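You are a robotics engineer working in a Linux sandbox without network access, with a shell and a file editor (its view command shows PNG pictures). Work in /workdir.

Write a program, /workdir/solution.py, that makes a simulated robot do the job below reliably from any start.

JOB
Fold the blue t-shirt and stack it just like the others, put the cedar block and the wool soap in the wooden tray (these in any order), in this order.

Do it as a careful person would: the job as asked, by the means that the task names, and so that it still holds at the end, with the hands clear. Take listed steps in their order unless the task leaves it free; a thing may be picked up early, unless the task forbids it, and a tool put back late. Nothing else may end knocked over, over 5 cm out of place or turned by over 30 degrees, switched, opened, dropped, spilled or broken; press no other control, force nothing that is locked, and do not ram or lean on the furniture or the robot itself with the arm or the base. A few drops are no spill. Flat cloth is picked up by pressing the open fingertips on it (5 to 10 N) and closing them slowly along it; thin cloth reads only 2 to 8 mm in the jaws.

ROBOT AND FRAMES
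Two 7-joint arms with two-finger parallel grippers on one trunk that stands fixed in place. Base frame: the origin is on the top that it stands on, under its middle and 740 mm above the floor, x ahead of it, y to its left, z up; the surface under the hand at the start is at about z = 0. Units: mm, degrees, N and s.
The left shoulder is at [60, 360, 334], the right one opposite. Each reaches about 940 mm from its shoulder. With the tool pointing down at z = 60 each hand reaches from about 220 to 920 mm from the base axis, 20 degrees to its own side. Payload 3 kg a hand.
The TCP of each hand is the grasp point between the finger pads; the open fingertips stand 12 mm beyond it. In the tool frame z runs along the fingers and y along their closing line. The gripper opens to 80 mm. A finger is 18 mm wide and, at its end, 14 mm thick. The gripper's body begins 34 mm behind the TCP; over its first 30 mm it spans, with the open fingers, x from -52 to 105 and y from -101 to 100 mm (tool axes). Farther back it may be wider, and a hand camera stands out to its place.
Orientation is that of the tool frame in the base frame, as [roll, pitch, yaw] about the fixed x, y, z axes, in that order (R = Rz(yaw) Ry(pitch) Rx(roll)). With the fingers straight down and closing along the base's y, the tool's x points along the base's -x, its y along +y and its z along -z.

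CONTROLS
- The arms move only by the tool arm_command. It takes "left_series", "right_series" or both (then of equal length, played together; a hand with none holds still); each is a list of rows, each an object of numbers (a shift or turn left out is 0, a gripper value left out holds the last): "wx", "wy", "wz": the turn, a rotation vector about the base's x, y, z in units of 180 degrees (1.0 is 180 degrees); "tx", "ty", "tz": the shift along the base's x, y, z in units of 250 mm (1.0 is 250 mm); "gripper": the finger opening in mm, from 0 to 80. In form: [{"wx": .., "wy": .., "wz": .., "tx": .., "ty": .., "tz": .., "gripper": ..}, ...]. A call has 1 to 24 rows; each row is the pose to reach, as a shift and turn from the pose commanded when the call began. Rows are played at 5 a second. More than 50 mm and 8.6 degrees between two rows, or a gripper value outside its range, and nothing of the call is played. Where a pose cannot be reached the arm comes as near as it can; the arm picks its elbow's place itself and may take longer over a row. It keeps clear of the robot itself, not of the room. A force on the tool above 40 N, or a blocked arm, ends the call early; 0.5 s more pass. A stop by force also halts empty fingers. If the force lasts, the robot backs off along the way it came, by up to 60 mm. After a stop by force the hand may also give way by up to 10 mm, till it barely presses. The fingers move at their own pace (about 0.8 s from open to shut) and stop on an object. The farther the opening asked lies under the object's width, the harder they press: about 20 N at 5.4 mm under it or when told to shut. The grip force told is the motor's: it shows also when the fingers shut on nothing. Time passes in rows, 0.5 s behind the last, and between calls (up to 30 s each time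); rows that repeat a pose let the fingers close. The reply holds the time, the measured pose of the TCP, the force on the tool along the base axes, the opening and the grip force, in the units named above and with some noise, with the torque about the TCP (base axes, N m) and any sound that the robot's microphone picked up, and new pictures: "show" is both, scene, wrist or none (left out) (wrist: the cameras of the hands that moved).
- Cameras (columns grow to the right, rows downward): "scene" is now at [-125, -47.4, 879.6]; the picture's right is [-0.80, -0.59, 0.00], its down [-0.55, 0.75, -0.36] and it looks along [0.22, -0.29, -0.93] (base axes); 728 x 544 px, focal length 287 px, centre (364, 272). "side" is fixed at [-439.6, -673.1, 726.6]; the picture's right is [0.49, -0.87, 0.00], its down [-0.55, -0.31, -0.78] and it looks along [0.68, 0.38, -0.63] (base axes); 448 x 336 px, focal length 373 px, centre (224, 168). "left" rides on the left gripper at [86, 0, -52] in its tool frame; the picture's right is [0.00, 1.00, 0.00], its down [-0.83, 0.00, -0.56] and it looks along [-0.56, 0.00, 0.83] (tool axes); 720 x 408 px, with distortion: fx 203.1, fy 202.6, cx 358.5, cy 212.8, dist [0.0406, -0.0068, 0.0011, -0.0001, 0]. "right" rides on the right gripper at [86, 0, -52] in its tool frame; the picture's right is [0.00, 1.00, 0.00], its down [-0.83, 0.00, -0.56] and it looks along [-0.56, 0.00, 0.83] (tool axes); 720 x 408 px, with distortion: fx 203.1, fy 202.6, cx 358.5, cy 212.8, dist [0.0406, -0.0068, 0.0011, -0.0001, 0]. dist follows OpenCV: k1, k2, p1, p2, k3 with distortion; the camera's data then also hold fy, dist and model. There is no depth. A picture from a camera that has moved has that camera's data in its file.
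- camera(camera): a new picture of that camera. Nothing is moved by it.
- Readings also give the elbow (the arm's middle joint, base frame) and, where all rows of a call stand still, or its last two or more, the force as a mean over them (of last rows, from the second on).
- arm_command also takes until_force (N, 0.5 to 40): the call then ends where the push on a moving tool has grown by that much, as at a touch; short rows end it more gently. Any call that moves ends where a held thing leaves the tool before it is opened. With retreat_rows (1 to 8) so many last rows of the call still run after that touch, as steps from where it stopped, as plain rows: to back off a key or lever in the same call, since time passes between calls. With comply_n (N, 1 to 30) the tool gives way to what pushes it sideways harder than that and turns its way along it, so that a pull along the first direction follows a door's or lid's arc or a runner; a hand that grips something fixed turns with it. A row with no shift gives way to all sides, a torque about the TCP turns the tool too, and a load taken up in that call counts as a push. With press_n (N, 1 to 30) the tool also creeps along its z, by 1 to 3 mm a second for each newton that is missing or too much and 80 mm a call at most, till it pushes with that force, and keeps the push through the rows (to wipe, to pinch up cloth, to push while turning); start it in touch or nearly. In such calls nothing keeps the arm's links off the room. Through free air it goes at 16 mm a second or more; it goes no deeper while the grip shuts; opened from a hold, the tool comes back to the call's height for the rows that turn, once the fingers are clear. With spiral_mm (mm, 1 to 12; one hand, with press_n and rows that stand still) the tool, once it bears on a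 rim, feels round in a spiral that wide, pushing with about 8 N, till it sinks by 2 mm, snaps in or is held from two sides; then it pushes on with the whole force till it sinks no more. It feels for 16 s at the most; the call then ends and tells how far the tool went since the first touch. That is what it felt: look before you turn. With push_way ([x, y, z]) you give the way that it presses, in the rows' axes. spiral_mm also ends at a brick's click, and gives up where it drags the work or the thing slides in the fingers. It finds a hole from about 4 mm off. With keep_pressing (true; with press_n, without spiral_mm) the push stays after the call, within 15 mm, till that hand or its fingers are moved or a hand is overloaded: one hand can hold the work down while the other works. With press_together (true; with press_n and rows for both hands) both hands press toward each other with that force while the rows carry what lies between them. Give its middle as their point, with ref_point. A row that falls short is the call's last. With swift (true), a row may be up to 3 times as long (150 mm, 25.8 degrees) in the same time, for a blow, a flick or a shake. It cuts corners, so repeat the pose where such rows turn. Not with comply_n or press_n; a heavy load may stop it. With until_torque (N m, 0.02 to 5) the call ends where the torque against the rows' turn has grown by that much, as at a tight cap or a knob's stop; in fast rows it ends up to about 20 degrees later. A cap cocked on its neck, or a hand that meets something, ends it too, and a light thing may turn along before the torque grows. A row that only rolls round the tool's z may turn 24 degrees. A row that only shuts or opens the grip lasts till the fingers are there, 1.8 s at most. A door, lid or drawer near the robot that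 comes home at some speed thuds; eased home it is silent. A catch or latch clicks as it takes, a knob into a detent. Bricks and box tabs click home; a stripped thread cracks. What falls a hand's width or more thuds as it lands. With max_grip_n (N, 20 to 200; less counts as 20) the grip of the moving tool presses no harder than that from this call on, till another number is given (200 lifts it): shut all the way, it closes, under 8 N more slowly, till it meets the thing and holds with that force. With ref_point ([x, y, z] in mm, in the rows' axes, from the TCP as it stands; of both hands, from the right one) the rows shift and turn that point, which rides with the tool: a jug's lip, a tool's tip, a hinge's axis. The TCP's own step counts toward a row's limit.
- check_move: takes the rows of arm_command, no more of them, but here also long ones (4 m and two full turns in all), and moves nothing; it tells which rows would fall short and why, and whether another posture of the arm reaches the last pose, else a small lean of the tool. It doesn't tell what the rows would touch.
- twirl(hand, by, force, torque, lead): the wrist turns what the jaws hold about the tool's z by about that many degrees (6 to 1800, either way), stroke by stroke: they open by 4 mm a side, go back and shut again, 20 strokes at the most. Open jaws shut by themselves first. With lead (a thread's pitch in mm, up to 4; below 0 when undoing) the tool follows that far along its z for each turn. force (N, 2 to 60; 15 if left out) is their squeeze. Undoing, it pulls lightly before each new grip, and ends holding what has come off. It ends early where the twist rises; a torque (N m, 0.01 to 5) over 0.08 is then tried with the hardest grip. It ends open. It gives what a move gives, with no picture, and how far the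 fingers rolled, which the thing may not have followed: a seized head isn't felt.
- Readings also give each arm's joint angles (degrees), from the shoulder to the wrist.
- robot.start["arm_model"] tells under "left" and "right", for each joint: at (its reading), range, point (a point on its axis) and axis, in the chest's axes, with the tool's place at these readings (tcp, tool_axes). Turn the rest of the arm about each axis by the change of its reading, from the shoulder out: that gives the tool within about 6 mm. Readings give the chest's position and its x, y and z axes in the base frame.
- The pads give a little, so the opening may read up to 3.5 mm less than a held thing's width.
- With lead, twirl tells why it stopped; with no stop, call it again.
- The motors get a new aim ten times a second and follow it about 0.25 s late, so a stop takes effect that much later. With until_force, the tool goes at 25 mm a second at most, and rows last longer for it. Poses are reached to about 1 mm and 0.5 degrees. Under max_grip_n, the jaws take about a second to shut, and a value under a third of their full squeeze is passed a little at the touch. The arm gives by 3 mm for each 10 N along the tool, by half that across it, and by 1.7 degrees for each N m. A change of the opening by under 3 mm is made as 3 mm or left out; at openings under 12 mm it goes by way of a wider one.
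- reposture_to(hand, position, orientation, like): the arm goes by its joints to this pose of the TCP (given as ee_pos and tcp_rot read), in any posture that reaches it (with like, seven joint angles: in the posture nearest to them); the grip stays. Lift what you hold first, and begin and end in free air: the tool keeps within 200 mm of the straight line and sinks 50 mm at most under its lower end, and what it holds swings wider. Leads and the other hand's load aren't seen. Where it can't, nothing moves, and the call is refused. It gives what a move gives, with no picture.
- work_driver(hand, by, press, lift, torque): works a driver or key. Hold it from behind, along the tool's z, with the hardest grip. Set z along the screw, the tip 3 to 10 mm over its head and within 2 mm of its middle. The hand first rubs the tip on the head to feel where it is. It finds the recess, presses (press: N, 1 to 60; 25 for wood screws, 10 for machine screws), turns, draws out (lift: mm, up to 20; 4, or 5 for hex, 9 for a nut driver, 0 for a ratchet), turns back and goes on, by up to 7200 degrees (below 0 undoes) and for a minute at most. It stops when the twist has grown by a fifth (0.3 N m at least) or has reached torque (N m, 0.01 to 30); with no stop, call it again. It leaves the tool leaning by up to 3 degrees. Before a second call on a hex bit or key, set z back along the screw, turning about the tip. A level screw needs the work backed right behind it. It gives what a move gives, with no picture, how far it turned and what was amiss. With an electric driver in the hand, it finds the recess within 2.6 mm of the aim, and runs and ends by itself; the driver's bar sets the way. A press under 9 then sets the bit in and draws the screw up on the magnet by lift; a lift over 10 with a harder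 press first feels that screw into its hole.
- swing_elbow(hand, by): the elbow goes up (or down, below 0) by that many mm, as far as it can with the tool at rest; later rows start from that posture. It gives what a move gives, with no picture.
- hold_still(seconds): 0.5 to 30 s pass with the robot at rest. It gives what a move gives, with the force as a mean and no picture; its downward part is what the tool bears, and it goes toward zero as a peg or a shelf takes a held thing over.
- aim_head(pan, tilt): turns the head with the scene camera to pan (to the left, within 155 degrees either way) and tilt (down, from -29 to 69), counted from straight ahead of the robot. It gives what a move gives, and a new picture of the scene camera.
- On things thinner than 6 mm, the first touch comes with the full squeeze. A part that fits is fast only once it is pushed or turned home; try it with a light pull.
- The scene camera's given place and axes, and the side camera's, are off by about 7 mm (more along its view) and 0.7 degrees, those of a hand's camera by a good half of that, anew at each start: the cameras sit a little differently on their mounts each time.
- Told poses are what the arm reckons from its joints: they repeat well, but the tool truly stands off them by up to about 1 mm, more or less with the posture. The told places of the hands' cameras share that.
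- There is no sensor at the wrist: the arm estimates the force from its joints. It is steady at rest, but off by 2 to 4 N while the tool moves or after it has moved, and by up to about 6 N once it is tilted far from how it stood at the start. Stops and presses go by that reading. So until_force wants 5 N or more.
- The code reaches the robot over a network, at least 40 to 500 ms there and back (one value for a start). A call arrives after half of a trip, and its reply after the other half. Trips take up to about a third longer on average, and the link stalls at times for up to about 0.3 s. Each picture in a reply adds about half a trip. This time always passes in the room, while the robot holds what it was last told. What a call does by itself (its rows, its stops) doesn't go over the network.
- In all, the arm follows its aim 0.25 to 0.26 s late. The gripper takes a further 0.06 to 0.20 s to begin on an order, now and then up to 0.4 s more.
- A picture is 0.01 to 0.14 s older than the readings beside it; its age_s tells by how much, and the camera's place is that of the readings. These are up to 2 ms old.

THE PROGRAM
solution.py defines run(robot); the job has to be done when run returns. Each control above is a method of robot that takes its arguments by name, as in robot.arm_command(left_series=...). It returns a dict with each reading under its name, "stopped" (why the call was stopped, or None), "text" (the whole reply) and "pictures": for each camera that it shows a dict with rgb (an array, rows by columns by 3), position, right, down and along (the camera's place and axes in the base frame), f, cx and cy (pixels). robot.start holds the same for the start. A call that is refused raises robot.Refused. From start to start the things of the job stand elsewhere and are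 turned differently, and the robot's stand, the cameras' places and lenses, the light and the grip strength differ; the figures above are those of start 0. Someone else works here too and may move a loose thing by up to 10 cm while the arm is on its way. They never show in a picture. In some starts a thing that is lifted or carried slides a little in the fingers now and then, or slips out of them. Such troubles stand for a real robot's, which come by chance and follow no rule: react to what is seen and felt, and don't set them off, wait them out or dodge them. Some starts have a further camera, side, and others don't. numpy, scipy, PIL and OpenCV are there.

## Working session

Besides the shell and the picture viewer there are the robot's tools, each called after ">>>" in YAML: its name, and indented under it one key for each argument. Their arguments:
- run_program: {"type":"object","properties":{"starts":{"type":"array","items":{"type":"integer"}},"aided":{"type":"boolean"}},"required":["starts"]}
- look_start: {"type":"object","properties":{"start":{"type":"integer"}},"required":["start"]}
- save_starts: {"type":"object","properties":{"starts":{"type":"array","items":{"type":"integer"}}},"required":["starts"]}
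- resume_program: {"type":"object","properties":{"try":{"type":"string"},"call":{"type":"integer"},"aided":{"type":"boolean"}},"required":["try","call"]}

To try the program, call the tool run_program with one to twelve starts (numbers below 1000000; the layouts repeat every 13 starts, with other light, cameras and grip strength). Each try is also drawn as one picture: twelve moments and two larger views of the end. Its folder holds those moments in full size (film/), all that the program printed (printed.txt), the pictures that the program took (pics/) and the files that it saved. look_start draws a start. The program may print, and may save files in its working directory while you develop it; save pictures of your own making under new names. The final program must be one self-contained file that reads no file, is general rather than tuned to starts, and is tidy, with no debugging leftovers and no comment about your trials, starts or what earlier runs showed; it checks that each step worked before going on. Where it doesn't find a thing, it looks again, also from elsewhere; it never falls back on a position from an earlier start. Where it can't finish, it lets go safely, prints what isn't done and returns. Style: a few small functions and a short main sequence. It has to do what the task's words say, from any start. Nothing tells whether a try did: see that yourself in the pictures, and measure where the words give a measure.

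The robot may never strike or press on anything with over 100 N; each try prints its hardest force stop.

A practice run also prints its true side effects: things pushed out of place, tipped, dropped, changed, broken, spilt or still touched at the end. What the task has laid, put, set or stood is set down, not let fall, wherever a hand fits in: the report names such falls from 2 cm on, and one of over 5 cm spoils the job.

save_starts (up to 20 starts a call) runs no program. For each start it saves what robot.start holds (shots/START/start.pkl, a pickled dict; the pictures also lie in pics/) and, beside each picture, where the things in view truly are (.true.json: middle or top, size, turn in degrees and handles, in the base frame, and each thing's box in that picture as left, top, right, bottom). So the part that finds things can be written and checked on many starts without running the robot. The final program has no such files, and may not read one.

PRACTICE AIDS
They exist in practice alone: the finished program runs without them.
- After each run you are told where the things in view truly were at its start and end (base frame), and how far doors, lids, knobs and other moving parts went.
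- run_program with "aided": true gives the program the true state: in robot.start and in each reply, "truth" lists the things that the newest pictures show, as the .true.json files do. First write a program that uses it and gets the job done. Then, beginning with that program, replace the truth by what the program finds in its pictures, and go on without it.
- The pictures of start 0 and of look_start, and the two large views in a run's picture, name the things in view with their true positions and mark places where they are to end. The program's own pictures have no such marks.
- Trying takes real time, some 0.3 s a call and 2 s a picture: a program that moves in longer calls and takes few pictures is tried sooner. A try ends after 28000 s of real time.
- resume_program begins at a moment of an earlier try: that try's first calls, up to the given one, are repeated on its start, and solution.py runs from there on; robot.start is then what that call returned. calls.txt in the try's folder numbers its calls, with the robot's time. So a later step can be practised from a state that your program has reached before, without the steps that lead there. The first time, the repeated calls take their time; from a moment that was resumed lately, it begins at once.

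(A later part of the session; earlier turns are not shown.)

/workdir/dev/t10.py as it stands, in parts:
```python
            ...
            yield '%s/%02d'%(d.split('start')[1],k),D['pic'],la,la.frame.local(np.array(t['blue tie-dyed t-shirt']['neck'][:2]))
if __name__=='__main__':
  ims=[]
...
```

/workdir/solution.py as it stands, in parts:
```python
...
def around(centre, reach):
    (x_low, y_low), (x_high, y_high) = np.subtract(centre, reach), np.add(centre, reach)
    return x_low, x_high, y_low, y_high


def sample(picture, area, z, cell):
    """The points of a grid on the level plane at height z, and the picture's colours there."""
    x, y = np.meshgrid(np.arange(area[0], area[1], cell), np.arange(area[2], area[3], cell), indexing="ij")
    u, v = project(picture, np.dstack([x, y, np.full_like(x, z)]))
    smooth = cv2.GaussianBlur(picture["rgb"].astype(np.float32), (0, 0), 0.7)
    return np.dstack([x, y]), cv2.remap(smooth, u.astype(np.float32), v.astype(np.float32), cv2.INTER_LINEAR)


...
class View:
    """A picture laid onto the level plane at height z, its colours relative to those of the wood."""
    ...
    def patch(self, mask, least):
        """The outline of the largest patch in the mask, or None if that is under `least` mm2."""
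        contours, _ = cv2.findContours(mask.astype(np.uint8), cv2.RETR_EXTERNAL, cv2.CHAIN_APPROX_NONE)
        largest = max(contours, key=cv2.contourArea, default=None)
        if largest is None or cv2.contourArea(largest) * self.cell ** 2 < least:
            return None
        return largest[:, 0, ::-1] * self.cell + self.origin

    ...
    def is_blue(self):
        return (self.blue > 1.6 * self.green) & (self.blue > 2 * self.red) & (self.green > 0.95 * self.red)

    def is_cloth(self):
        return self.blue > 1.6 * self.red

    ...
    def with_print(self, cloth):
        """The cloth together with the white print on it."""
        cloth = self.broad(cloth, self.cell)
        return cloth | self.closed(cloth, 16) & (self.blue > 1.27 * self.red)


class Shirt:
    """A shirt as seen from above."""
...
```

```bash
cd /workdir; cat solution.py | sed -n 520,990p
```

```text
            return spread(arms, hem, length(hem[0] - hem[1]) + 28, 435)
        if can_spread(sleeves):
            return spread(arms, sleeves, 462, 330)
    tip = free_tip(shirt, held)
    ends = [tip, shirt.farthest_from(tip)]
    spots = [shirt.inside(end) for end in ends]
    if len(held) == 1 and length(ends[0] - ends[1]) > 440 and can_spread(spots):
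        return spread(arms, spots, 482, 330)
    hand = max(HANDS, key=lambda hand: (reaches(hand, tip), SIDE[hand] * (tip - shirt.centre)[1]))
    return drag_out(arms, hand, spots[0], heading(tip - spots[0]), SIDE[hand])


def loosen(arms, shirt):
    """Takes the top layer of a heap, so that the rest falls open."""
    spot = see_shirt(arms, (min(shirt.centre[0] + 80, 500), max(shirt.centre[1], -200), 330), 30).core()
    hand = "left" if reaches("left", spot) else "right"
    return drag_out(arms, hand, spot, -60 * SIDE[hand], SIDE[hand], opening=70, heights=(72, 45, 16))


def open_out(arms):
    """Gets the shirt to lie flat and face down, its hem away from the robot."""
    shirt, held = see_shirt(arms, (380, -40, 420)), []
    for _ in range(24):
        try:
            held = pull_further(arms, shirt, held) if held else loosen(arms, shirt)
        except Trouble:
            arms.clear()
            held = []
        shirt = see_shirt(arms)
        if len(held) == 2 and Layout(shirt).is_flat():
            return Layout(shirt)
    raise Trouble("the shirt could not be laid flat")


# ---------------------------------------------------------------- folding

FOLDED_WIDTH = 180
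END_SPAN, END_HOLD = 138, 44        # how far apart the hands take the end of the band, and how far in
COLLAR_X = 663                      # how far ahead the collar may come in the last fold


class Layout:
    """A shirt that lies lengthwise ahead of the robot; its frame is at the middle of the far end."""

    def __init__(self, shirt, stretch=(40, 200)):
        self.shirt, self.frame = shirt, Frame(shirt.centre, 0)
        for _ in range(3):
            u, v = self.frame.local(shirt.points).T
            end = np.median([u[np.abs(v - across_) < 5].max(initial=0) for across_ in range(-60, 61, 10)])
            rows = end - np.arange(*stretch, 10)
            bands = [v[np.abs(u - row) < 5] for row in rows]
            edges = np.array([(band.min(), band.max()) if band.size else (0, 0) for band in bands])
            slope, middle = np.polyfit(rows - end, edges.mean(axis=1), 1)
            self.frame = Frame(self.frame.world((end, middle)), self.frame.yaw + math.degrees(math.atan(slope)))
        self.widths = edges[:, 1] - edges[:, 0]
        self.outline = self.frame.local(shirt.outline)
        self.length = -self.outline[:, 0].min()

    def sleeve(self, side):
        """The outermost point beside the chest."""
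        upper = self.outline[self.outline[:, 0] < -0.5 * self.length]
        return upper[np.argmax(upper @ (-0.3, side))]

    def has_sleeves_out(self):
        return all(self.sleeve(side)[1] * side > 200 for side in (1, -1))

    def is_even(self, shortest, longest):
        """Whether it is a straight band of a folded shirt's width, with nothing sticking out."""
        width = np.median(self.widths)
        return (shortest < self.length < longest and abs(width - FOLDED_WIDTH - 3) < 18
                and np.abs(self.widths - width).max() < 18 and np.abs(self.outline[:, 1]).max() < width / 2 + 12)

    def collar_offset(self):
        """How far beside the middle the darker half-round of the collar lies at the far end."""
        view, rim = self.shirt.view, np.array([toward(angle) for angle in range(100, 261, 5)])

        def contrast(centre):
            inner, outer = (view.cells(self.frame.world(centre + rim * radii)) for radii in ((55, 48), (69, 62)))
            return np.clip(np.log(view.blue[outer] / view.blue[inner]), -0.12, 0.12) @ self.shirt.mask[outer]

        return max(((u, v) for u in range(-12, 13, 6) for v in range(-48, 49, 3)), key=contrast)[1]

    def shows_chest(self):
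        """Whether the print and the collar lie on top and in the middle."""
        return (self.shirt.print_area > 2500 and abs(self.frame.local(self.shirt.printed)[:, 1].mean()) < 18
                and abs(self.collar_offset()) < 20)

    def is_flat(self):
        """Whether it lies open, face down and straight ahead."""
        return (self.shirt.print_area < 600 and abs(self.frame.yaw) < 9 and abs(self.frame.centre[1]) < 75
                and self.length > 375 and 290 < self.widths.min() and self.widths.max() < 345)


def arc(start, end, count, steepness):
    """Points on an arch from start to end."""
    rise = steepness * length(np.subtract(end, start)[:2])
    return [start + np.subtract(end, start) * (1 - math.cos(angle)) / 2 + [0, 0, rise * math.sin(angle)]
            for angle in np.linspace(0, math.pi, count + 1)[1:]]


def fold_over(arms, ends, count, steepness):
    """Carries what the hands hold over an arch to these places; tells whether they got there."""
    arrived = arms.play({hand: [(place, arms.aim[hand][1], None) for place in arc(arms.at(hand), end, count, steepness)]
                         for hand, end in ends.items()})
    check_hold(arms)
    return arrived


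def draw_sleeves(arms, flat):
    """Draws the sleeves out from under the body by their upper corners."""
    def beside(hand, u, v):
        return flat.frame.world((u, v * SIDE[hand]))

    tips = {hand: flat.sleeve(SIDE[hand]) for hand in HANDS}
    outward = {hand: flat.frame.axes[1] * SIDE[hand] for hand in HANDS}
    scoop(arms, {hand: (beside(hand, u + 8, max(abs(v) - 22, 150)), down(flat.frame.yaw), outward[hand])
                 for hand, (u, v) in tips.items()}, opening=36)
    arms.go({hand: [([*arms.at(hand)[:2], 30],)] for hand in HANDS}, step=12)
    arms.move({hand: [([*beside(hand, 113 - flat.length, 226), 30],)] for hand in HANDS}, step=12, until_force=7)
    arms.move({hand: [([*arms.at(hand)[:2], 17],)] for hand in HANDS}, step=12)
    let_go(arms, outward, sweep=20)


def fold_side(arms, shirt, flat, near):
    """Folds one side in: its own hand takes the sleeve, the other the hem. Gives the shirt as it then lies."""
    side, far = SIDE[near], HANDS[near == "left"]
    frame, mirror = flat.frame, np.array([1, side])
    outline = frame.local(shirt.outline) * mirror
    upper = outline[outline[:, 0] < -flat.length / 2]
    row = upper[np.argmax(upper @ (-0.3, 1)), 0] + 20
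    pads = {hand: np.array([u, outline[np.abs(outline[:, 0] - u) < 6, 1].max() - 24])
            for hand, u in ((near, row), (far, -22))}
    outward = frame.axes[1] * side
    scoop(arms, {hand: (frame.world(pad * mirror), down(frame.yaw), outward) for hand, pad in pads.items()})
    ends = {hand: [*frame.world((u, FOLDED_WIDTH + 9 - v) * mirror), 24] for hand, (u, v) in pads.items()}
    fold_over(arms, ends, 14, 0.4)
    for hand in (far, near):
        arms.go({hand: [(ends[hand],)]}, step=20)
        let_go(arms, {hand: -outward}, opening=26)
        arms.park(hand)
    shirt = see_shirt(arms)
    if abs((frame.local(shirt.outline) * mirror)[:, 1].max() - FOLDED_WIDTH / 2) > 35:
        raise Trouble("a side is not folded in")
    return shirt


def take_end(arms, frame, u, z, roll=0):
    """Takes the near end of a folded band with both hands; the inner fingers stand at u."""
    scoop(arms, {hand: (place[:2], turn, -frame.axes[0]) for hand, (place, turn)
                 in abreast(frame.world((u, 0)), END_SPAN, 0, frame.yaw, roll).items()}, z, END_HOLD + 2)


def fold_in_half(arms, band):
    """Draws the band in by its shoulders, to leave room at the wall, and lays them over onto the hem."""
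    beyond = 54 + 0.7 * max(438 - band.length, 0)       # a short band gets a longer top layer
    take_end(arms, band.frame, END_HOLD - band.length, 14.5, 4)
    frame = Frame(band.frame.world((min(COLLAR_X - beyond - band.frame.centre[0], 0), 0)), band.frame.yaw)
    arms.go(together(abreast(frame.world((END_HOLD - band.length, 0)), END_SPAN, 24, frame.yaw)), step=12)
    landing = abreast(frame.world((beyond - END_HOLD, 0)), END_SPAN, 36, frame.yaw)
    if not fold_over(arms, {hand: place for hand, (place, _) in landing.items()}, 18, 0.26):
        raise Trouble("the last fold was cut short")
    let_go(arms, dict.fromkeys(HANDS, frame.axes[0]), opening=26)


def see_packet(arms):
    return Layout(see_shirt(arms, (530, 0, 300), 20), (45, 180))


def lay_flat(arms):
    """Gives the layout of the shirt once it lies open, with its sleeves out."""
    flat = open_out(arms)
    for _ in range(2):
        draw_sleeves(arms, flat)
        flat = Layout(see_shirt(arms))
        if not flat.is_flat():
            break
        if flat.has_sleeves_out():
            return flat
    raise Trouble("the shirt does not lie flat")


def fold(arms):
    """Leaves the shirt folded on the table, chest up, the collar away from the robot."""
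    flat = lay_flat(arms)
    shirt = flat.shirt
    for hand in HANDS:
        shirt = fold_side(arms, shirt, flat, hand)
    band = Layout(shirt, (40, 360))
    if not band.is_even(380, 460):
        raise Trouble("the sides are not folded in evenly")
    fold_in_half(arms, band)
    packet = see_packet(arms)
    if not (packet.is_even(190, 240) and packet.shows_chest()):
        raise Trouble("the shirt is not folded neatly")


# ---------------------------------------------------------------- the tray and the pile

TRAY_INSIDE = np.array([258, 288])
TRAY_RIM, TRAY_FLOOR, PILE_TOP = 22, 6, 48
TRAY_LANE = 286                     # x at which the tray passes between the right arm's base and the shirt
TRAY_Y_MIN, HAND_Y_MIN = -630, -720  # how near to the side wall the tray is set, and the hand on it goes


def see_tray(arms, near):
    """Finds the tray by the cloth in it and by its rim."""
    for shift in ((60, 0), (100, 60), (160, 260), (300, 60)):
        arms.park("right")
        picture = arms.look("right", [*np.clip(np.add(near, shift), (0, -630), (500, 60)), 330], -26)
        view = View(picture, PILE_TOP, around(near, 175 + length(shift)))
        cloth = view.with_print(view.is_cloth())
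        outline = view.patch(cloth & ~view.is_blue(), 20000)
        outline = view.patch(cloth, 20000) if outline is None else outline
        if outline is None:
            continue
        view = View(picture, TRAY_RIM, around(outline.mean(axis=0), 265))
        lines = view.dark_lines()
        score, tray = max((view.match(lines, TRAY_INSIDE * scale, 5, 5, range(-15, 16))
                           for scale in np.arange(0.94, 1.04, 0.015)), key=lambda pair: pair[0])
        if score > 0.04:
            return tray
    raise Trouble("the tray is not in sight")


def slide_tray(arms, tray, way):
    """Takes the tray by its far wall, beside the pile, and slides it through the frames of the way."""
    wall = TRAY_INSIDE[0] / 2 + 3
    hold = (wall, max(-92, *(HAND_Y_MIN - frame.world((wall, 0))[1] for frame in (tray, *way))))

    def pose(frame, z=TRAY_RIM + 2):
        return [*frame.world(hold), z], down(frame.yaw + 90)

    arms.travel("right", *pose(tray, 200))
    arms.go({"right": [(*pose(tray, 55), 30)]})
    if arms.move({"right": [pose(tray)]}, step=12, until_force=10):
        arms.grip(["right"], 0)
        if 1 < arms.width("right") < 10:
            arms.move({"right": [pose(stop) for stop in way]}, step=14)
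    arms.grip(["right"], 24)
    arms.move({"right": [([*arms.at("right")[:2], 180],)]})


def move_tray(arms, tray, goal):
    """Slides the tray along its lane till it is seen to stand at the goal."""
    for _ in range(4):
        lane = [(TRAY_LANE, np.clip(y, TRAY_Y_MIN, -170)) for y in (tray.centre[1], goal[1])]
        stops = [*lane, goal] if length(tray.centre - goal) > 110 else [goal]
        slide_tray(arms, tray, [Frame(stop, 0) for stop in stops])
        tray = see_tray(arms, arms.at("right")[:2] + (-130, 90))
        if length(tray.centre - goal) < 11:
            return tray
    raise Trouble("the tray could not be slid to its place")


def extent(arms, tray, z, kind):
    """The least and the greatest coordinates of the cloth of this kind in the tray."""
    arms.park("right")
    view = View(arms.look("left", [*tray.world((70, 36)), 330], -22), z, around(tray.centre, 172), 1.5)
    arms.park("left")
    outline = view.patch(view.with_print(kind(view)), 15000)
    if outline is None:
        raise Trouble("no shirt lies in the tray")
    return np.percentile(tray.local(outline), (1.5, 98.5), axis=0)


def draw_onto(arms, packet, pile):
    """Draws the folded shirt by its fold up onto the pile, whose frame is at its middle."""
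    start = Frame(packet.frame.world((-packet.length, 0)), packet.frame.yaw)
    take_end(arms, start, 30, 18)
    end = 33 - packet.length / 2
    stages = [abreast(pile.world((u, 0)), END_SPAN, PILE_TOP + z, pile.yaw, roll)
              for u, z, roll in ((120, 60, 0), (20, 60, -5), (end + 26, 45, -12), (end, 26, -12))]
    arms.go(together(abreast(start.world((15, 0)), END_SPAN, 75, start.yaw), *stages), step=15)
    check_hold(arms)
    let_go(arms, dict.fromkeys(HANDS, -pile.axes[0]), opening=34)
    arms.park("left", "right")


def stack(arms, tray):
    """Stacks the folded shirt that lies behind the tray; tells whether its edges meet the pile's."""
    try:
        pile = extent(arms, tray, PILE_TOP - 8, View.is_cloth)
        draw_onto(arms, see_packet(arms), Frame(tray.world(pile.mean(axis=0)), tray.yaw))
        stacked = extent(arms, see_tray(arms, tray.centre), PILE_TOP + 20, View.is_blue)
        return np.abs(stacked - pile).max() < 19
    except Trouble:
        arms.clear()
        return False


def lift_off(arms, tray):
    """Hangs the shirt from the left hand, clear of the tray."""
    spot = see_shirt(arms, (380, 0, 420), PILE_TOP).centre
    floor = PILE_TOP * (np.abs(tray.local(spot)) < TRAY_INSIDE / 2 + 25).all()
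    pinch(arms, {"left": (spot, down(-50))}, 70, (floor + 30, floor + PINCH_Z))
    arms.go({"left": [([max(spot[0], 280), spot[1], 380],), ([430, 330, 560], down())]})


def stack_in_tray(arms, home):
    """Slides the tray up to the folded shirt, stacks the shirt, and slides the tray back."""
    packet = see_packet(arms)
    x, y = packet.shirt.outline[:, 0].min(), packet.frame.world((-packet.length, 0))[1]
    tray = move_tray(arms, see_tray(arms, home), (min(x - 177, TRAY_LANE), np.clip(y, -10, 10) - 36))
    try:
        if stack(arms, tray):
            return True
        lift_off(arms, tray)
        return False
    finally:
        move_tray(arms, see_tray(arms, tray.centre), home)


# ---------------------------------------------------------------- the block and the soap

THINGS = {"cedar block": (np.array([50, 30]), View.is_cedar), "wool soap": (np.array([56, 36]), View.is_soap)}
LEAST_SCORE = {"cedar block": 0.38, "wool soap": 0.56}
THING_TOP, THING_HOLD = 20, 20
STRIP, STRIP_REACH = -103, (129, 41)    # where across the tray the free strip beside the pile runs; half its size
SLOTS = {"cedar block": -45, "wool soap": 45}
ASIDE = {"cedar block": (545, -550), "wool soap": (545, -670)}


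def things_in(picture, near, reach, floor=0):
    """The things that lie within reach of a place."""
    view = View(picture, floor + THING_TOP - 2, around(near, np.add(reach, 70)), 1.5, around(near, reach))
    within = (np.abs(view.xy - near) < reach).all(axis=2)
    found = {name: view.match(kind(view) * within, size, 20, 8, np.arange(0, 180, 5))
             for name, (size, kind) in THINGS.items()}
    return {name: frame for name, (score, frame) in found.items() if score > LEAST_SCORE[name]}


def lean_at(spot, least):
    """The nearer to its base the right hand works, the more it has to lean."""
    return np.interp(length(np.subtract(spot, BASES["right"])), (170, 320), (-40, -least))


def see_things(arms, name, near):
    """Finds the named thing, then looks at it from close above; gives all that this look shows."""
    for place in (near, (400, -480), (550, -650), (400, -300), (330, -660)):
        arms.park("right")
        for z, reach in ((260, 190), (130, 120), (130, 120)):
            lean = lean_at(place, 14)
            x = min(place[0] - z * math.tan(math.radians(lean + 14)), 600)
            found = things_in(arms.look("right", [x, max(place[1], -700), z], lean), place, reach)
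            if name not in found:
                break
            if z == 130 and length(found[name].centre - place) < 20:
                return found
            place = found[name].centre
    raise Trouble("the %s is not in sight" % name)


def ends_are_free(thing, size, others):
    """Whether neither the other thing nor the arm's base keeps the fingers from the thing's ends."""
    tips = thing.world([(size[0] / 2 + 18, 0), (-size[0] / 2 - 18, 0)])
    base = np.abs(thing.local(BASES["right"]))
    return (length(base) > 245 or base[1] > base[0]) and not any(
        (np.abs(frame.local(tips)) < THINGS[name][0] / 2 + 14).all(axis=1).any() for name, frame in others.items())


def pick(arms, name, near, least_lean=7):
    """Takes the thing by its ends, else by its sides; gives the hand's lean."""
    for _ in range(3):
        found = see_things(arms, name, near)
        thing, size = found.pop(name), THINGS[name][0]
        axis = 0 if ends_are_free(thing, size, found) else 1
        near, lean, opening = thing.centre, lean_at(thing.centre, least_lean), min(size[axis] + 26, 80)
        turn = down(nearest_turn(thing.yaw + 90 - 90 * axis, -20), lean)
        hold = np.array([*near, THING_HOLD])
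        above = hold - turn.apply([0, 0, 95])
        arms.go({"right": [(above + [0, 0, 20], turn, opening), (above,)]})
        if arms.move({"right": [(hold,)]}, step=12, until_force=10):
            arms.grip(["right"], 0)
            if abs(arms.width("right") - size[axis] + 1) < 6:
                return lean
        arms.grip(["right"], opening)
        arms.move({"right": [(above,)]})
    raise Trouble("the %s could not be taken" % name)


def carry(arms, way, turn, floor):
    """Carries the held thing low along the way and sets it down; tells whether it got there."""
    width, z = arms.width("right"), THING_HOLD + TRAY_RIM + 9
    arrived = arms.move({"right": [([*arms.at("right")[:2], z],), *(([*stop, z], turn) for stop in way)]}, step=25)
    held = arms.width("right") > width - 5
    if held:
        arms.move({"right": [([*arms.at("right")[:2], floor + THING_HOLD],)]}, step=10, until_force=7)
    arms.grip(["right"], min(width + 16, 80))
    arms.move({"right": [([*arms.at("right")[:2], 150],)]})
    return arrived and held


def set_aside(arms, name):
    """Takes the thing out of the tray's way."""
    near = (380, -470)
    for _ in range(5):
        lean = pick(arms, name, near)
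        if carry(arms, [ASIDE[name]], down(0, lean), 0):
            return
        near = arms.at("right")[:2]
    raise Trouble("the %s could not be moved" % name)


def see_in_tray(arms, home):
    """Gives the tray's frame, and where in it the things lie that are on the free strip."""
    tray = see_tray(arms, home)
    picture = arms.look("right", [*tray.world((70, -50)), 220], -14)
    found = things_in(picture, tray.world((0, STRIP)), STRIP_REACH, TRAY_FLOOR)
    return tray, {name: tray.local(frame.centre) for name, frame in found.items()}


def put_in_tray(arms, name, home):
    """Sets the thing down on the free strip beside the pile."""
    near = ASIDE[name]
    tray, inside = see_in_tray(arms, home)
    for _ in range(5):
        taken = next((place[0] for other, place in inside.items() if other != name), -SLOTS[name])
        along = np.clip(taken - math.copysign(90, taken), -76, 76)
        lean = pick(arms, name, near, 10)
        way = [tray.world(stop) for stop in ((350, 0), (250, STRIP), (along, STRIP))]
        carry(arms, way, down(tray.yaw - 90, lean), TRAY_FLOOR)
        near = np.maximum(arms.at("right")[:2], (300, -700))
        tray, inside = see_in_tray(arms, home)
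        if name in inside:
            return
    raise Trouble("the %s is not in the tray" % name)


# ---------------------------------------------------------------- the job

def persist(tries, step, arms, *arguments):
    """Repeats a step till it works."""
    for _ in range(tries - 1):
        try:
            return step(arms, *arguments)
        except Trouble:
            arms.clear()
    return step(arms, *arguments)


def fold_and_stack(arms):
    """Gives the place where the tray then stands."""
    persist(6, fold, arms)
    for name in reversed(THINGS):
        persist(2, set_aside, arms, name)
    x, y = see_tray(arms, (150, -620)).centre
    home = np.array([x, y + np.clip(TRAY_Y_MIN - y, -15, 36)])
    for _ in range(3):
        if stack_in_tray(arms, home):
            return home
        arms.park("right")
        trail(arms, "left", 1)
        persist(6, fold, arms)
    raise Trouble("the shirt does not lie squarely on the pile")


def run(robot):
    arms = Arms(robot)
    to_do = ["fold and stack the blue t-shirt", *("put the %s in the tray" % name for name in THINGS)]
    try:
        home = fold_and_stack(arms)
        to_do.pop(0)
        for name in THINGS:
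            persist(2, put_in_tray, arms, name, home)
            to_do.pop(0)
    except Trouble as trouble:
        print("Not done, because %s: %s." % (trouble, "; ".join(to_do)))
    with contextlib.suppress(Trouble):
        arms.clear()
```

```bash
cd /workdir; for s in 102 103 104 105 106 107 108 109 110 111; do echo "== $s"; wc -l < runs/040_start$s/calls.txt; cat runs/040_start$s/printed.txt | head -5; ls runs/040_start$s/pics | grep png | tr '\n' ' ' | sed 's/.png//g'; echo; done; head -20 runs/040_start104/calls.txt | cut -c1-250; cat runs/040_start104/pics/005_left.json
```

```text
== 102
746
000_left 000_right 000_scene 000_side 006_left 010_left 026_left 042_left 058_left 072_left 087_left 104_left 121_left 134_left 147_left 162_left 178_left 194_left 210_left 215_left 218_left 236_left 248_left 264_left 279_left 294_left 310_left 328_left 346_left 361_left 364_left 382_left 393_left 408_left 420_left 434_left 446_left 461_left 475_left 490_left 501_left 513_left 527_left 542_left 553_left 568_left 583_left 597_left 612_left 630_left 647_left 662_left 665_right 667_right 679_right 681_right 692_right 697_left 700_right 713_right 716_left 719_left 734_right 737_left 740_right 754_right 758_right 761_right 765_right 767_right 780_right 782_right 786_right 788_right 792_right 794_right 808_right 810_right 
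== 103
293
000_left 000_right 000_scene 000_side 005_left 009_left 024_left 039_left 057_left 076_left 094_left 112_left 131_left 151_left 167_left 170_right 172_right 185_right 187_right 198_right 201_right 213_right 217_left 220_right 235_right 238_left 242_left 257_right 260_left 264_right 279_right 283_right 286_right 290_right 292_right 306_right 308_right 312_right 314_right 319_right 321_right 335_right 337_right 
== 104
299
000_left 000_right 000_scene 000_side 005_left 009_left 024_left 039_left 057_left 076_left 094_left 111_left 131_left 150_left 166_left 170_right 172_right 185_right 187_right 199_right 204_left 207_right 222_right 225_left 228_left 244_right 247_left 250_right 266_right 270_right 272_right 277_right 279_right 291_right 293_right 297_right 299_right 312_right 314_right 318_right 321_right 325_right 327_right 341_right 343_right 
== 105
329
000_left 000_right 000_scene 000_side 005_left 009_left 025_left 040_left 059_left 078_left 095_left 113_left 132_left 151_left 167_left 170_right 172_right 186_right 188_right 198_right 200_right 212_right 216_left 220_right 234_right 238_left 241_left 256_right 259_left 263_right 278_right 283_right 285_right 289_right 291_right 305_right 307_right 311_right 314_right 318_right 320_right 332_right 334_right 338_right 340_right 352_right 354_right 358_right 360_right 373_right 375_right 
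== 106
281
000_left 000_right 000_scene 000_side 005_left 009_left 025_left 040_left 059_left 078_left 096_left 113_left 133_left 152_left 168_left 171_right 174_right 187_right 189_right 201_right 206_left 209_right 224_right 227_left 230_left 246_right 249_left 252_right 268_right 272_right 274_right 279_right 281_right 295_right 297_right 301_right 303_right 308_right 310_right 324_right 326_right 
== 107
305
000_left 000_right 000_scene 000_side 005_left 009_left 024_left 040_left 059_left 078_left 096_left 113_left 133_left 152_left 168_left 171_right 174_right 187_right 189_right 200_right 202_right 213_right 215_right 227_right 232_left 235_right 249_right 253_left 256_left 271_right 274_left 278_right 293_right 297_right 300_right 304_right 306_right 320_right 322_right 326_right 328_right 333_right 335_right 348_right 351_right 
== 108
708
000_left 000_right 000_scene 000_side 005_left 009_left 024_left 039_left 057_left 076_left 094_left 111_left 131_left 150_left 155_left 158_left 177_left 190_left 202_left 214_left 230_left 245_left 257_left 273_left 288_left 303_left 319_left 337_left 355_left 359_left 362_left 380_left 392_left 403_left 418_left 433_left 448_left 464_left 468_left 471_left 489_left 500_left 512_left 526_left 541_left 555_left 571_left 588_left 606_left 620_left 624_right 626_right 638_right 640_right 651_right 655_left 658_right 672_right 675_left 678_left 693_right 696_left 699_right 713_right 717_right 719_right 724_right 726_right 739_right 741_right 745_right 747_right 751_right 753_right 767_right 769_right 
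== 109
281
000_left 000_right 000_scene 000_side 005_left 009_left 024_left 040_left 059_left 078_left 095_left 113_left 133_left 152_left 168_left 171_right 174_right 187_right 189_right 201_right 206_left 209_right 223_right 227_left 230_left 245_right 249_left 252_right 267_right 272_right 274_right 278_right 280_right 294_right 297_right 301_right 303_right 307_right 309_right 323_right 325_right 
== 110
281
000_left 000_right 000_scene 000_side 005_left 009_left 024_left 039_left 058_left 077_left 095_left 112_left 132_left 151_left 167_left 170_right 173_right 186_right 188_right 200_right 205_left 208_right 223_right 226_left 229_left 245_right 248_left 251_right 267_right 271_right 273_right 278_right 280_right 294_right 296_right 300_right 302_right 306_right 309_right 322_right 325_right 
== 111
282
000_left 000_right 000_scene 000_side 006_left 010_left 025_left 041_left 059_left 078_left 095_left 113_left 133_left 152_left 168_left 171_right 173_right 186_right 189_right 201_right 205_left 209_right 223_right 227_left 230_left 245_right 248_left 252_right 267_right 272_right 274_right 278_right 280_right 294_right 296_right 301_right 303_right 307_right 309_right 323_right 325_right 
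1 1.9 s reposture_to
2 4.7 s reposture_to
3 7.3 s reposture_to
4 7.5 s camera
5 11.2 s reposture_to
6 14.0 s reposture_to
7 14.3 s camera
8 17.3 s reposture_to
9 21.4 s arm_command
10 22.9 s arm_command
11 25.9 s arm_command
12 29.3 s arm_command
13 33.2 s arm_command
14 35.2 s arm_command
15 37.0 s arm_command
16 39.0 s reposture_to
17 41.7 s reposture_to
18 41.9 s camera
19 45.0 s reposture_to
20 48.8 s arm_command
{"position": [318.6, -40.1, 501.0], "right": [0.003, 1.0, 0.002], "down": [0.977, -0.0034, 0.2133], "along": [0.2133, 0.0013, -0.977], "f": 203.1, "cx": 358.5, "cy": 212.8, "fy": 202.6, "dist": [0.0406, -0.0068, 0.0011, -0.0001, 0], "model": "radial", "age_s": 0.04}
```

View /workdir/runs/040_start104/film.png

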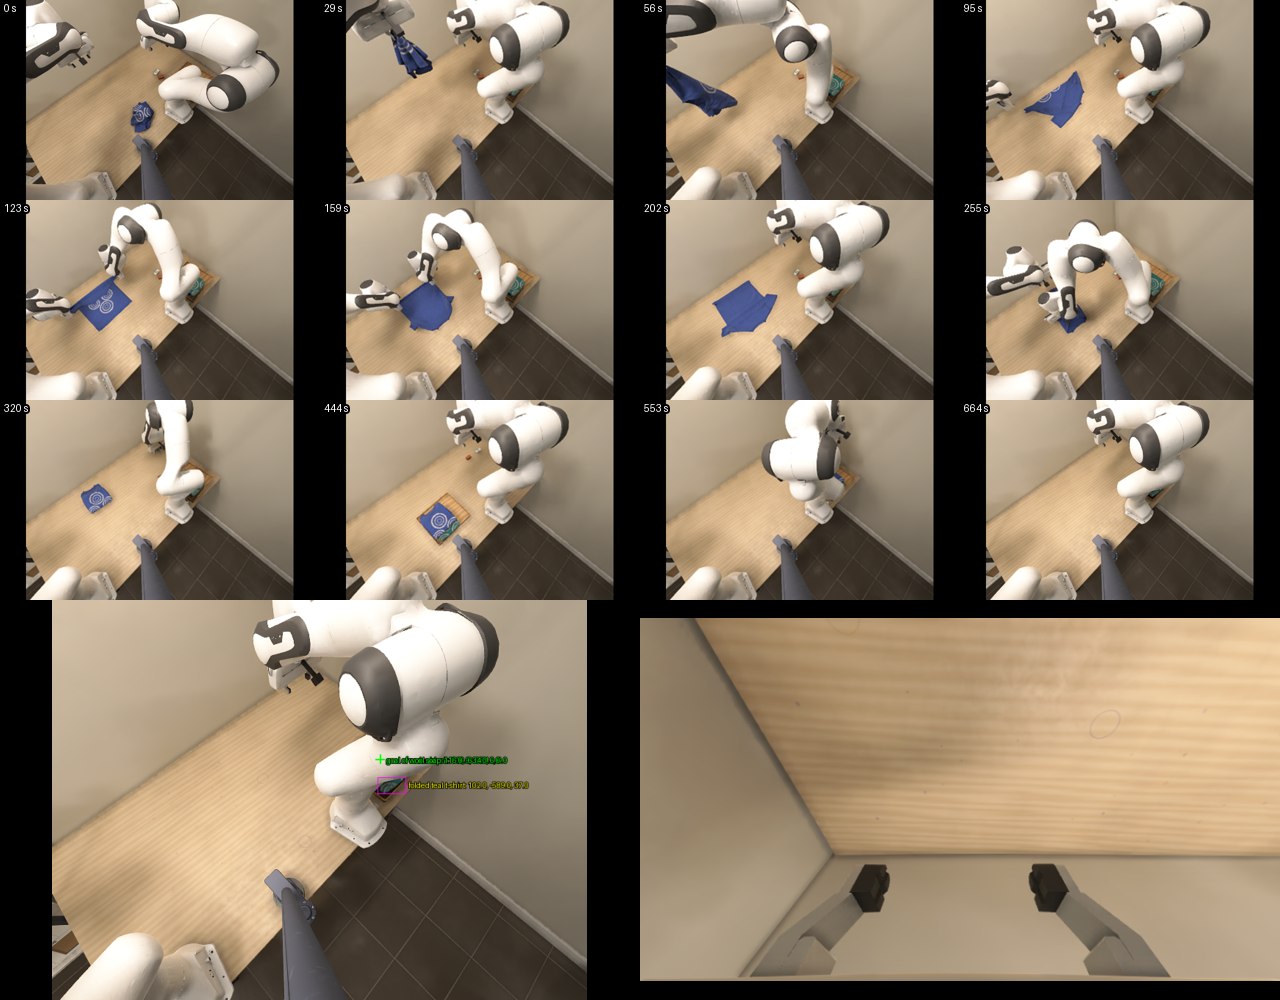

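```bash
cd /workdir; cat > dev/final_check.py <<'EOF'
"""usage: final_check.py RUN S1 S2 ... : top-down views of packet, pile, stack and last strip look"""
import sys, glob, json, os, re
import numpy as np, cv2
sys.path.insert(0, '/workdir')
import importlib.util
spec = importlib.util.spec_from_file_location('sol', '/workdir/runs/040_start104/solution.py'); S = importlib.util.module_from_spec(spec); spec.loader.exec_module(S)
def load(p):
    d = json.load(open(p[:-4] + '.json'))
    for k in ('position','right','down','along'): d[k] = np.array(d[k], float)
    d['rgb'] = cv2.imread(p)[..., ::-1].copy()
    return d
def top(pic, c, z, r=170, cell=1.0):
    xy, rgb = S.sample(pic, S.around(c, r), z, cell)
    im = np.clip(rgb, 0, 255).astype(np.uint8)[::-1, ::-1, ::-1].copy()
    return im
run = sys.argv[1]
rows = []
for s in sys.argv[2:]:
    d = f'/workdir/runs/{run}_start{s}/pics'
    lefts = sorted(glob.glob(d + '/*_left.png')); rights = sorted(glob.glob(d + '/*_right.png'))
    pile, packet, stack = [load(p) for p in lefts[-3:]]
    last = load(rights[-1])
    def centre(pic, z):
        v = S.View(pic, z, S.around(pic['position'][:2] + (20, 0), 260), 2.0)
        o = v.patch(v.with_print(v.is_cloth()), 8000)
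        return (o.min(0) + o.max(0)) / 2
    tiles = []
    cpk = S.Shirt(*(lambda v: (v, v.patch(v.with_print(v.is_blue()), 8000)))(S.View(packet, 20))).centre
    tiles.append(top(packet, cpk, 20))
    cp = pile['position'][:2] + (0, 0)
    v = S.View(pile, 40, S.around((280, -20), 190), 1.5)
    o = v.patch(v.with_print(v.is_cloth() & ~v.is_blue()), 8000)
    cp = (o.min(0) + o.max(0)) / 2; half = (o.max(0) - o.min(0)) / 2
    t1, t2 = top(pile, cp, 40), top(stack, cp, 68)
    for t in (t1, t2):
        cv2.rectangle(t, (170 - 95, 170 - 115), (170 + 95, 170 + 115), (0, 255, 255), 1)
    tiles += [t1, t2]
    tiles.append(top(last, last['position'][:2] + (40, 40), 40))
    row = np.hstack([cv2.resize(t, (340, 340)) for t in tiles])
    cv2.putText(row, s, (4, 20), 0, 0.7, (0, 0, 0), 2)
    rows.append(row)
cv2.imwrite('/workdir/dev/final_check.png', np.vstack(rows))
EOF
python dev/final_check.py 040 102 103 104 105 106 && cp dev/final_check.png dev/fc1.png && python dev/final_check.py 040 107 108 109 110 111 && cp dev/final_check.png dev/fc2.png
```

```text
(no output)
```

View /workdir/dev/fc1.png

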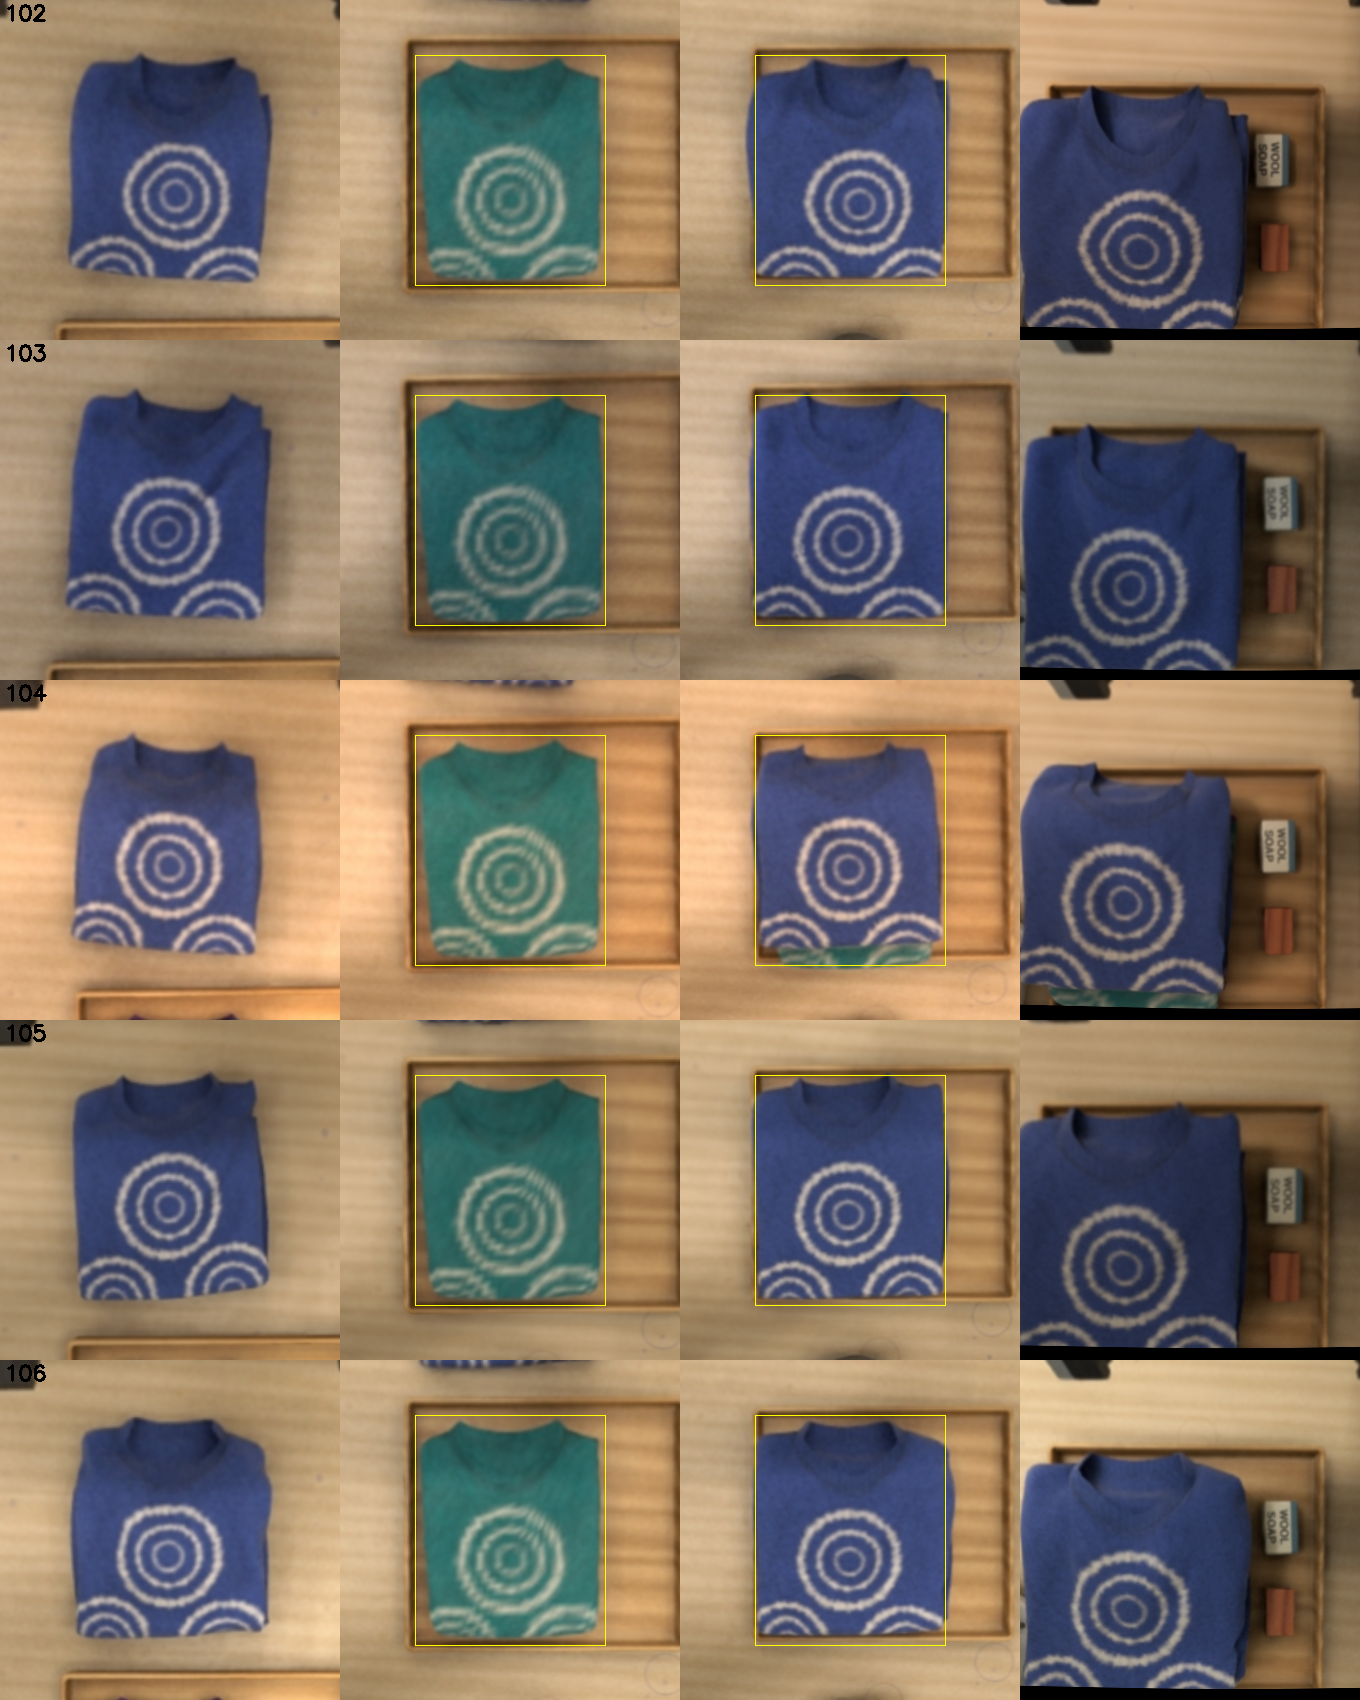

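View /workdir/dev/fc2.png

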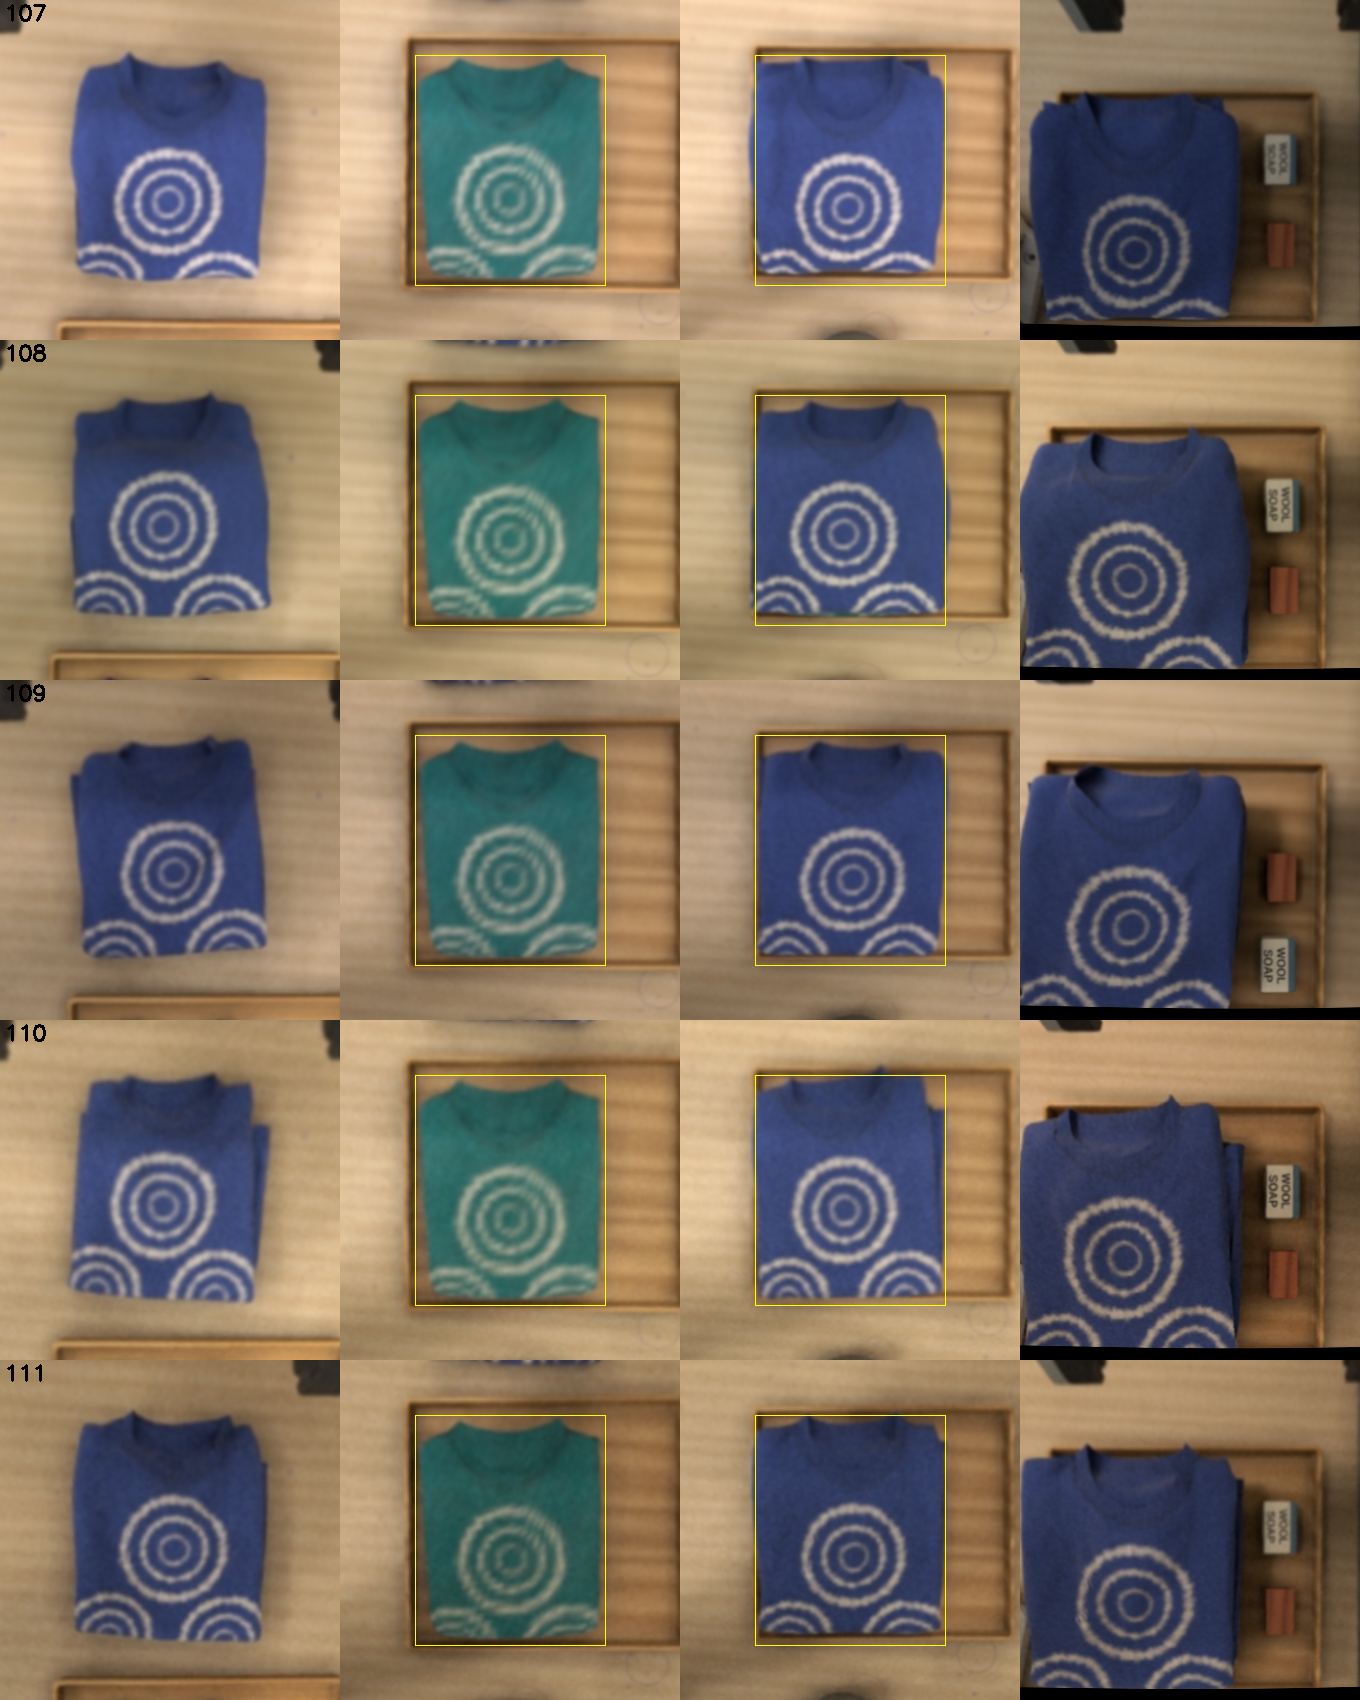

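```bash
cd /workdir; cat > dev/seq.py <<'EOF'
"""usage: seq.py RUN S [first last]: top-down views of all left pictures"""
import sys, glob, json, os
import numpy as np, cv2
import importlib.util
spec = importlib.util.spec_from_file_location('sol', '/workdir/runs/040_start104/solution.py'); S = importlib.util.module_from_spec(spec); spec.loader.exec_module(S)
def load(p):
    d = json.load(open(p[:-4] + '.json'))
    for k in ('position','right','down','along'): d[k] = np.array(d[k], float)
    d['rgb'] = cv2.imread(p)[..., ::-1].copy()
    return d
if __name__ == '__main__':
    run, s = sys.argv[1:3]
    lo, hi = (int(sys.argv[3]), int(sys.argv[4])) if len(sys.argv) > 4 else (1, 9999)
    tiles = []
    for p in sorted(glob.glob(f'/workdir/runs/{run}_start{s}/pics/*_left.png')):
        n = int(os.path.basename(p).split('_')[0])
        if not lo <= n <= hi: continue
        xy, rgb = S.sample(load(p), (120, 720, -300, 300), 5, 3.0)
        im = np.clip(rgb, 0, 255).astype(np.uint8)[::-1, ::-1, ::-1].copy()
        cv2.putText(im, str(n), (3, 14), 0, 0.5, (0, 0, 0), 1)
        tiles.append(im)
    W = 8
    while len(tiles) % W: tiles.append(np.zeros_like(tiles[0]))
    cv2.imwrite(f'/workdir/dev/seq{s}.png', np.vstack([np.hstack(tiles[i:i+W]) for i in range(0, len(tiles), W)]))
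EOF
python dev/seq.py 040 102; python dev/seq.py 040 108
```

```text
(no output)
```

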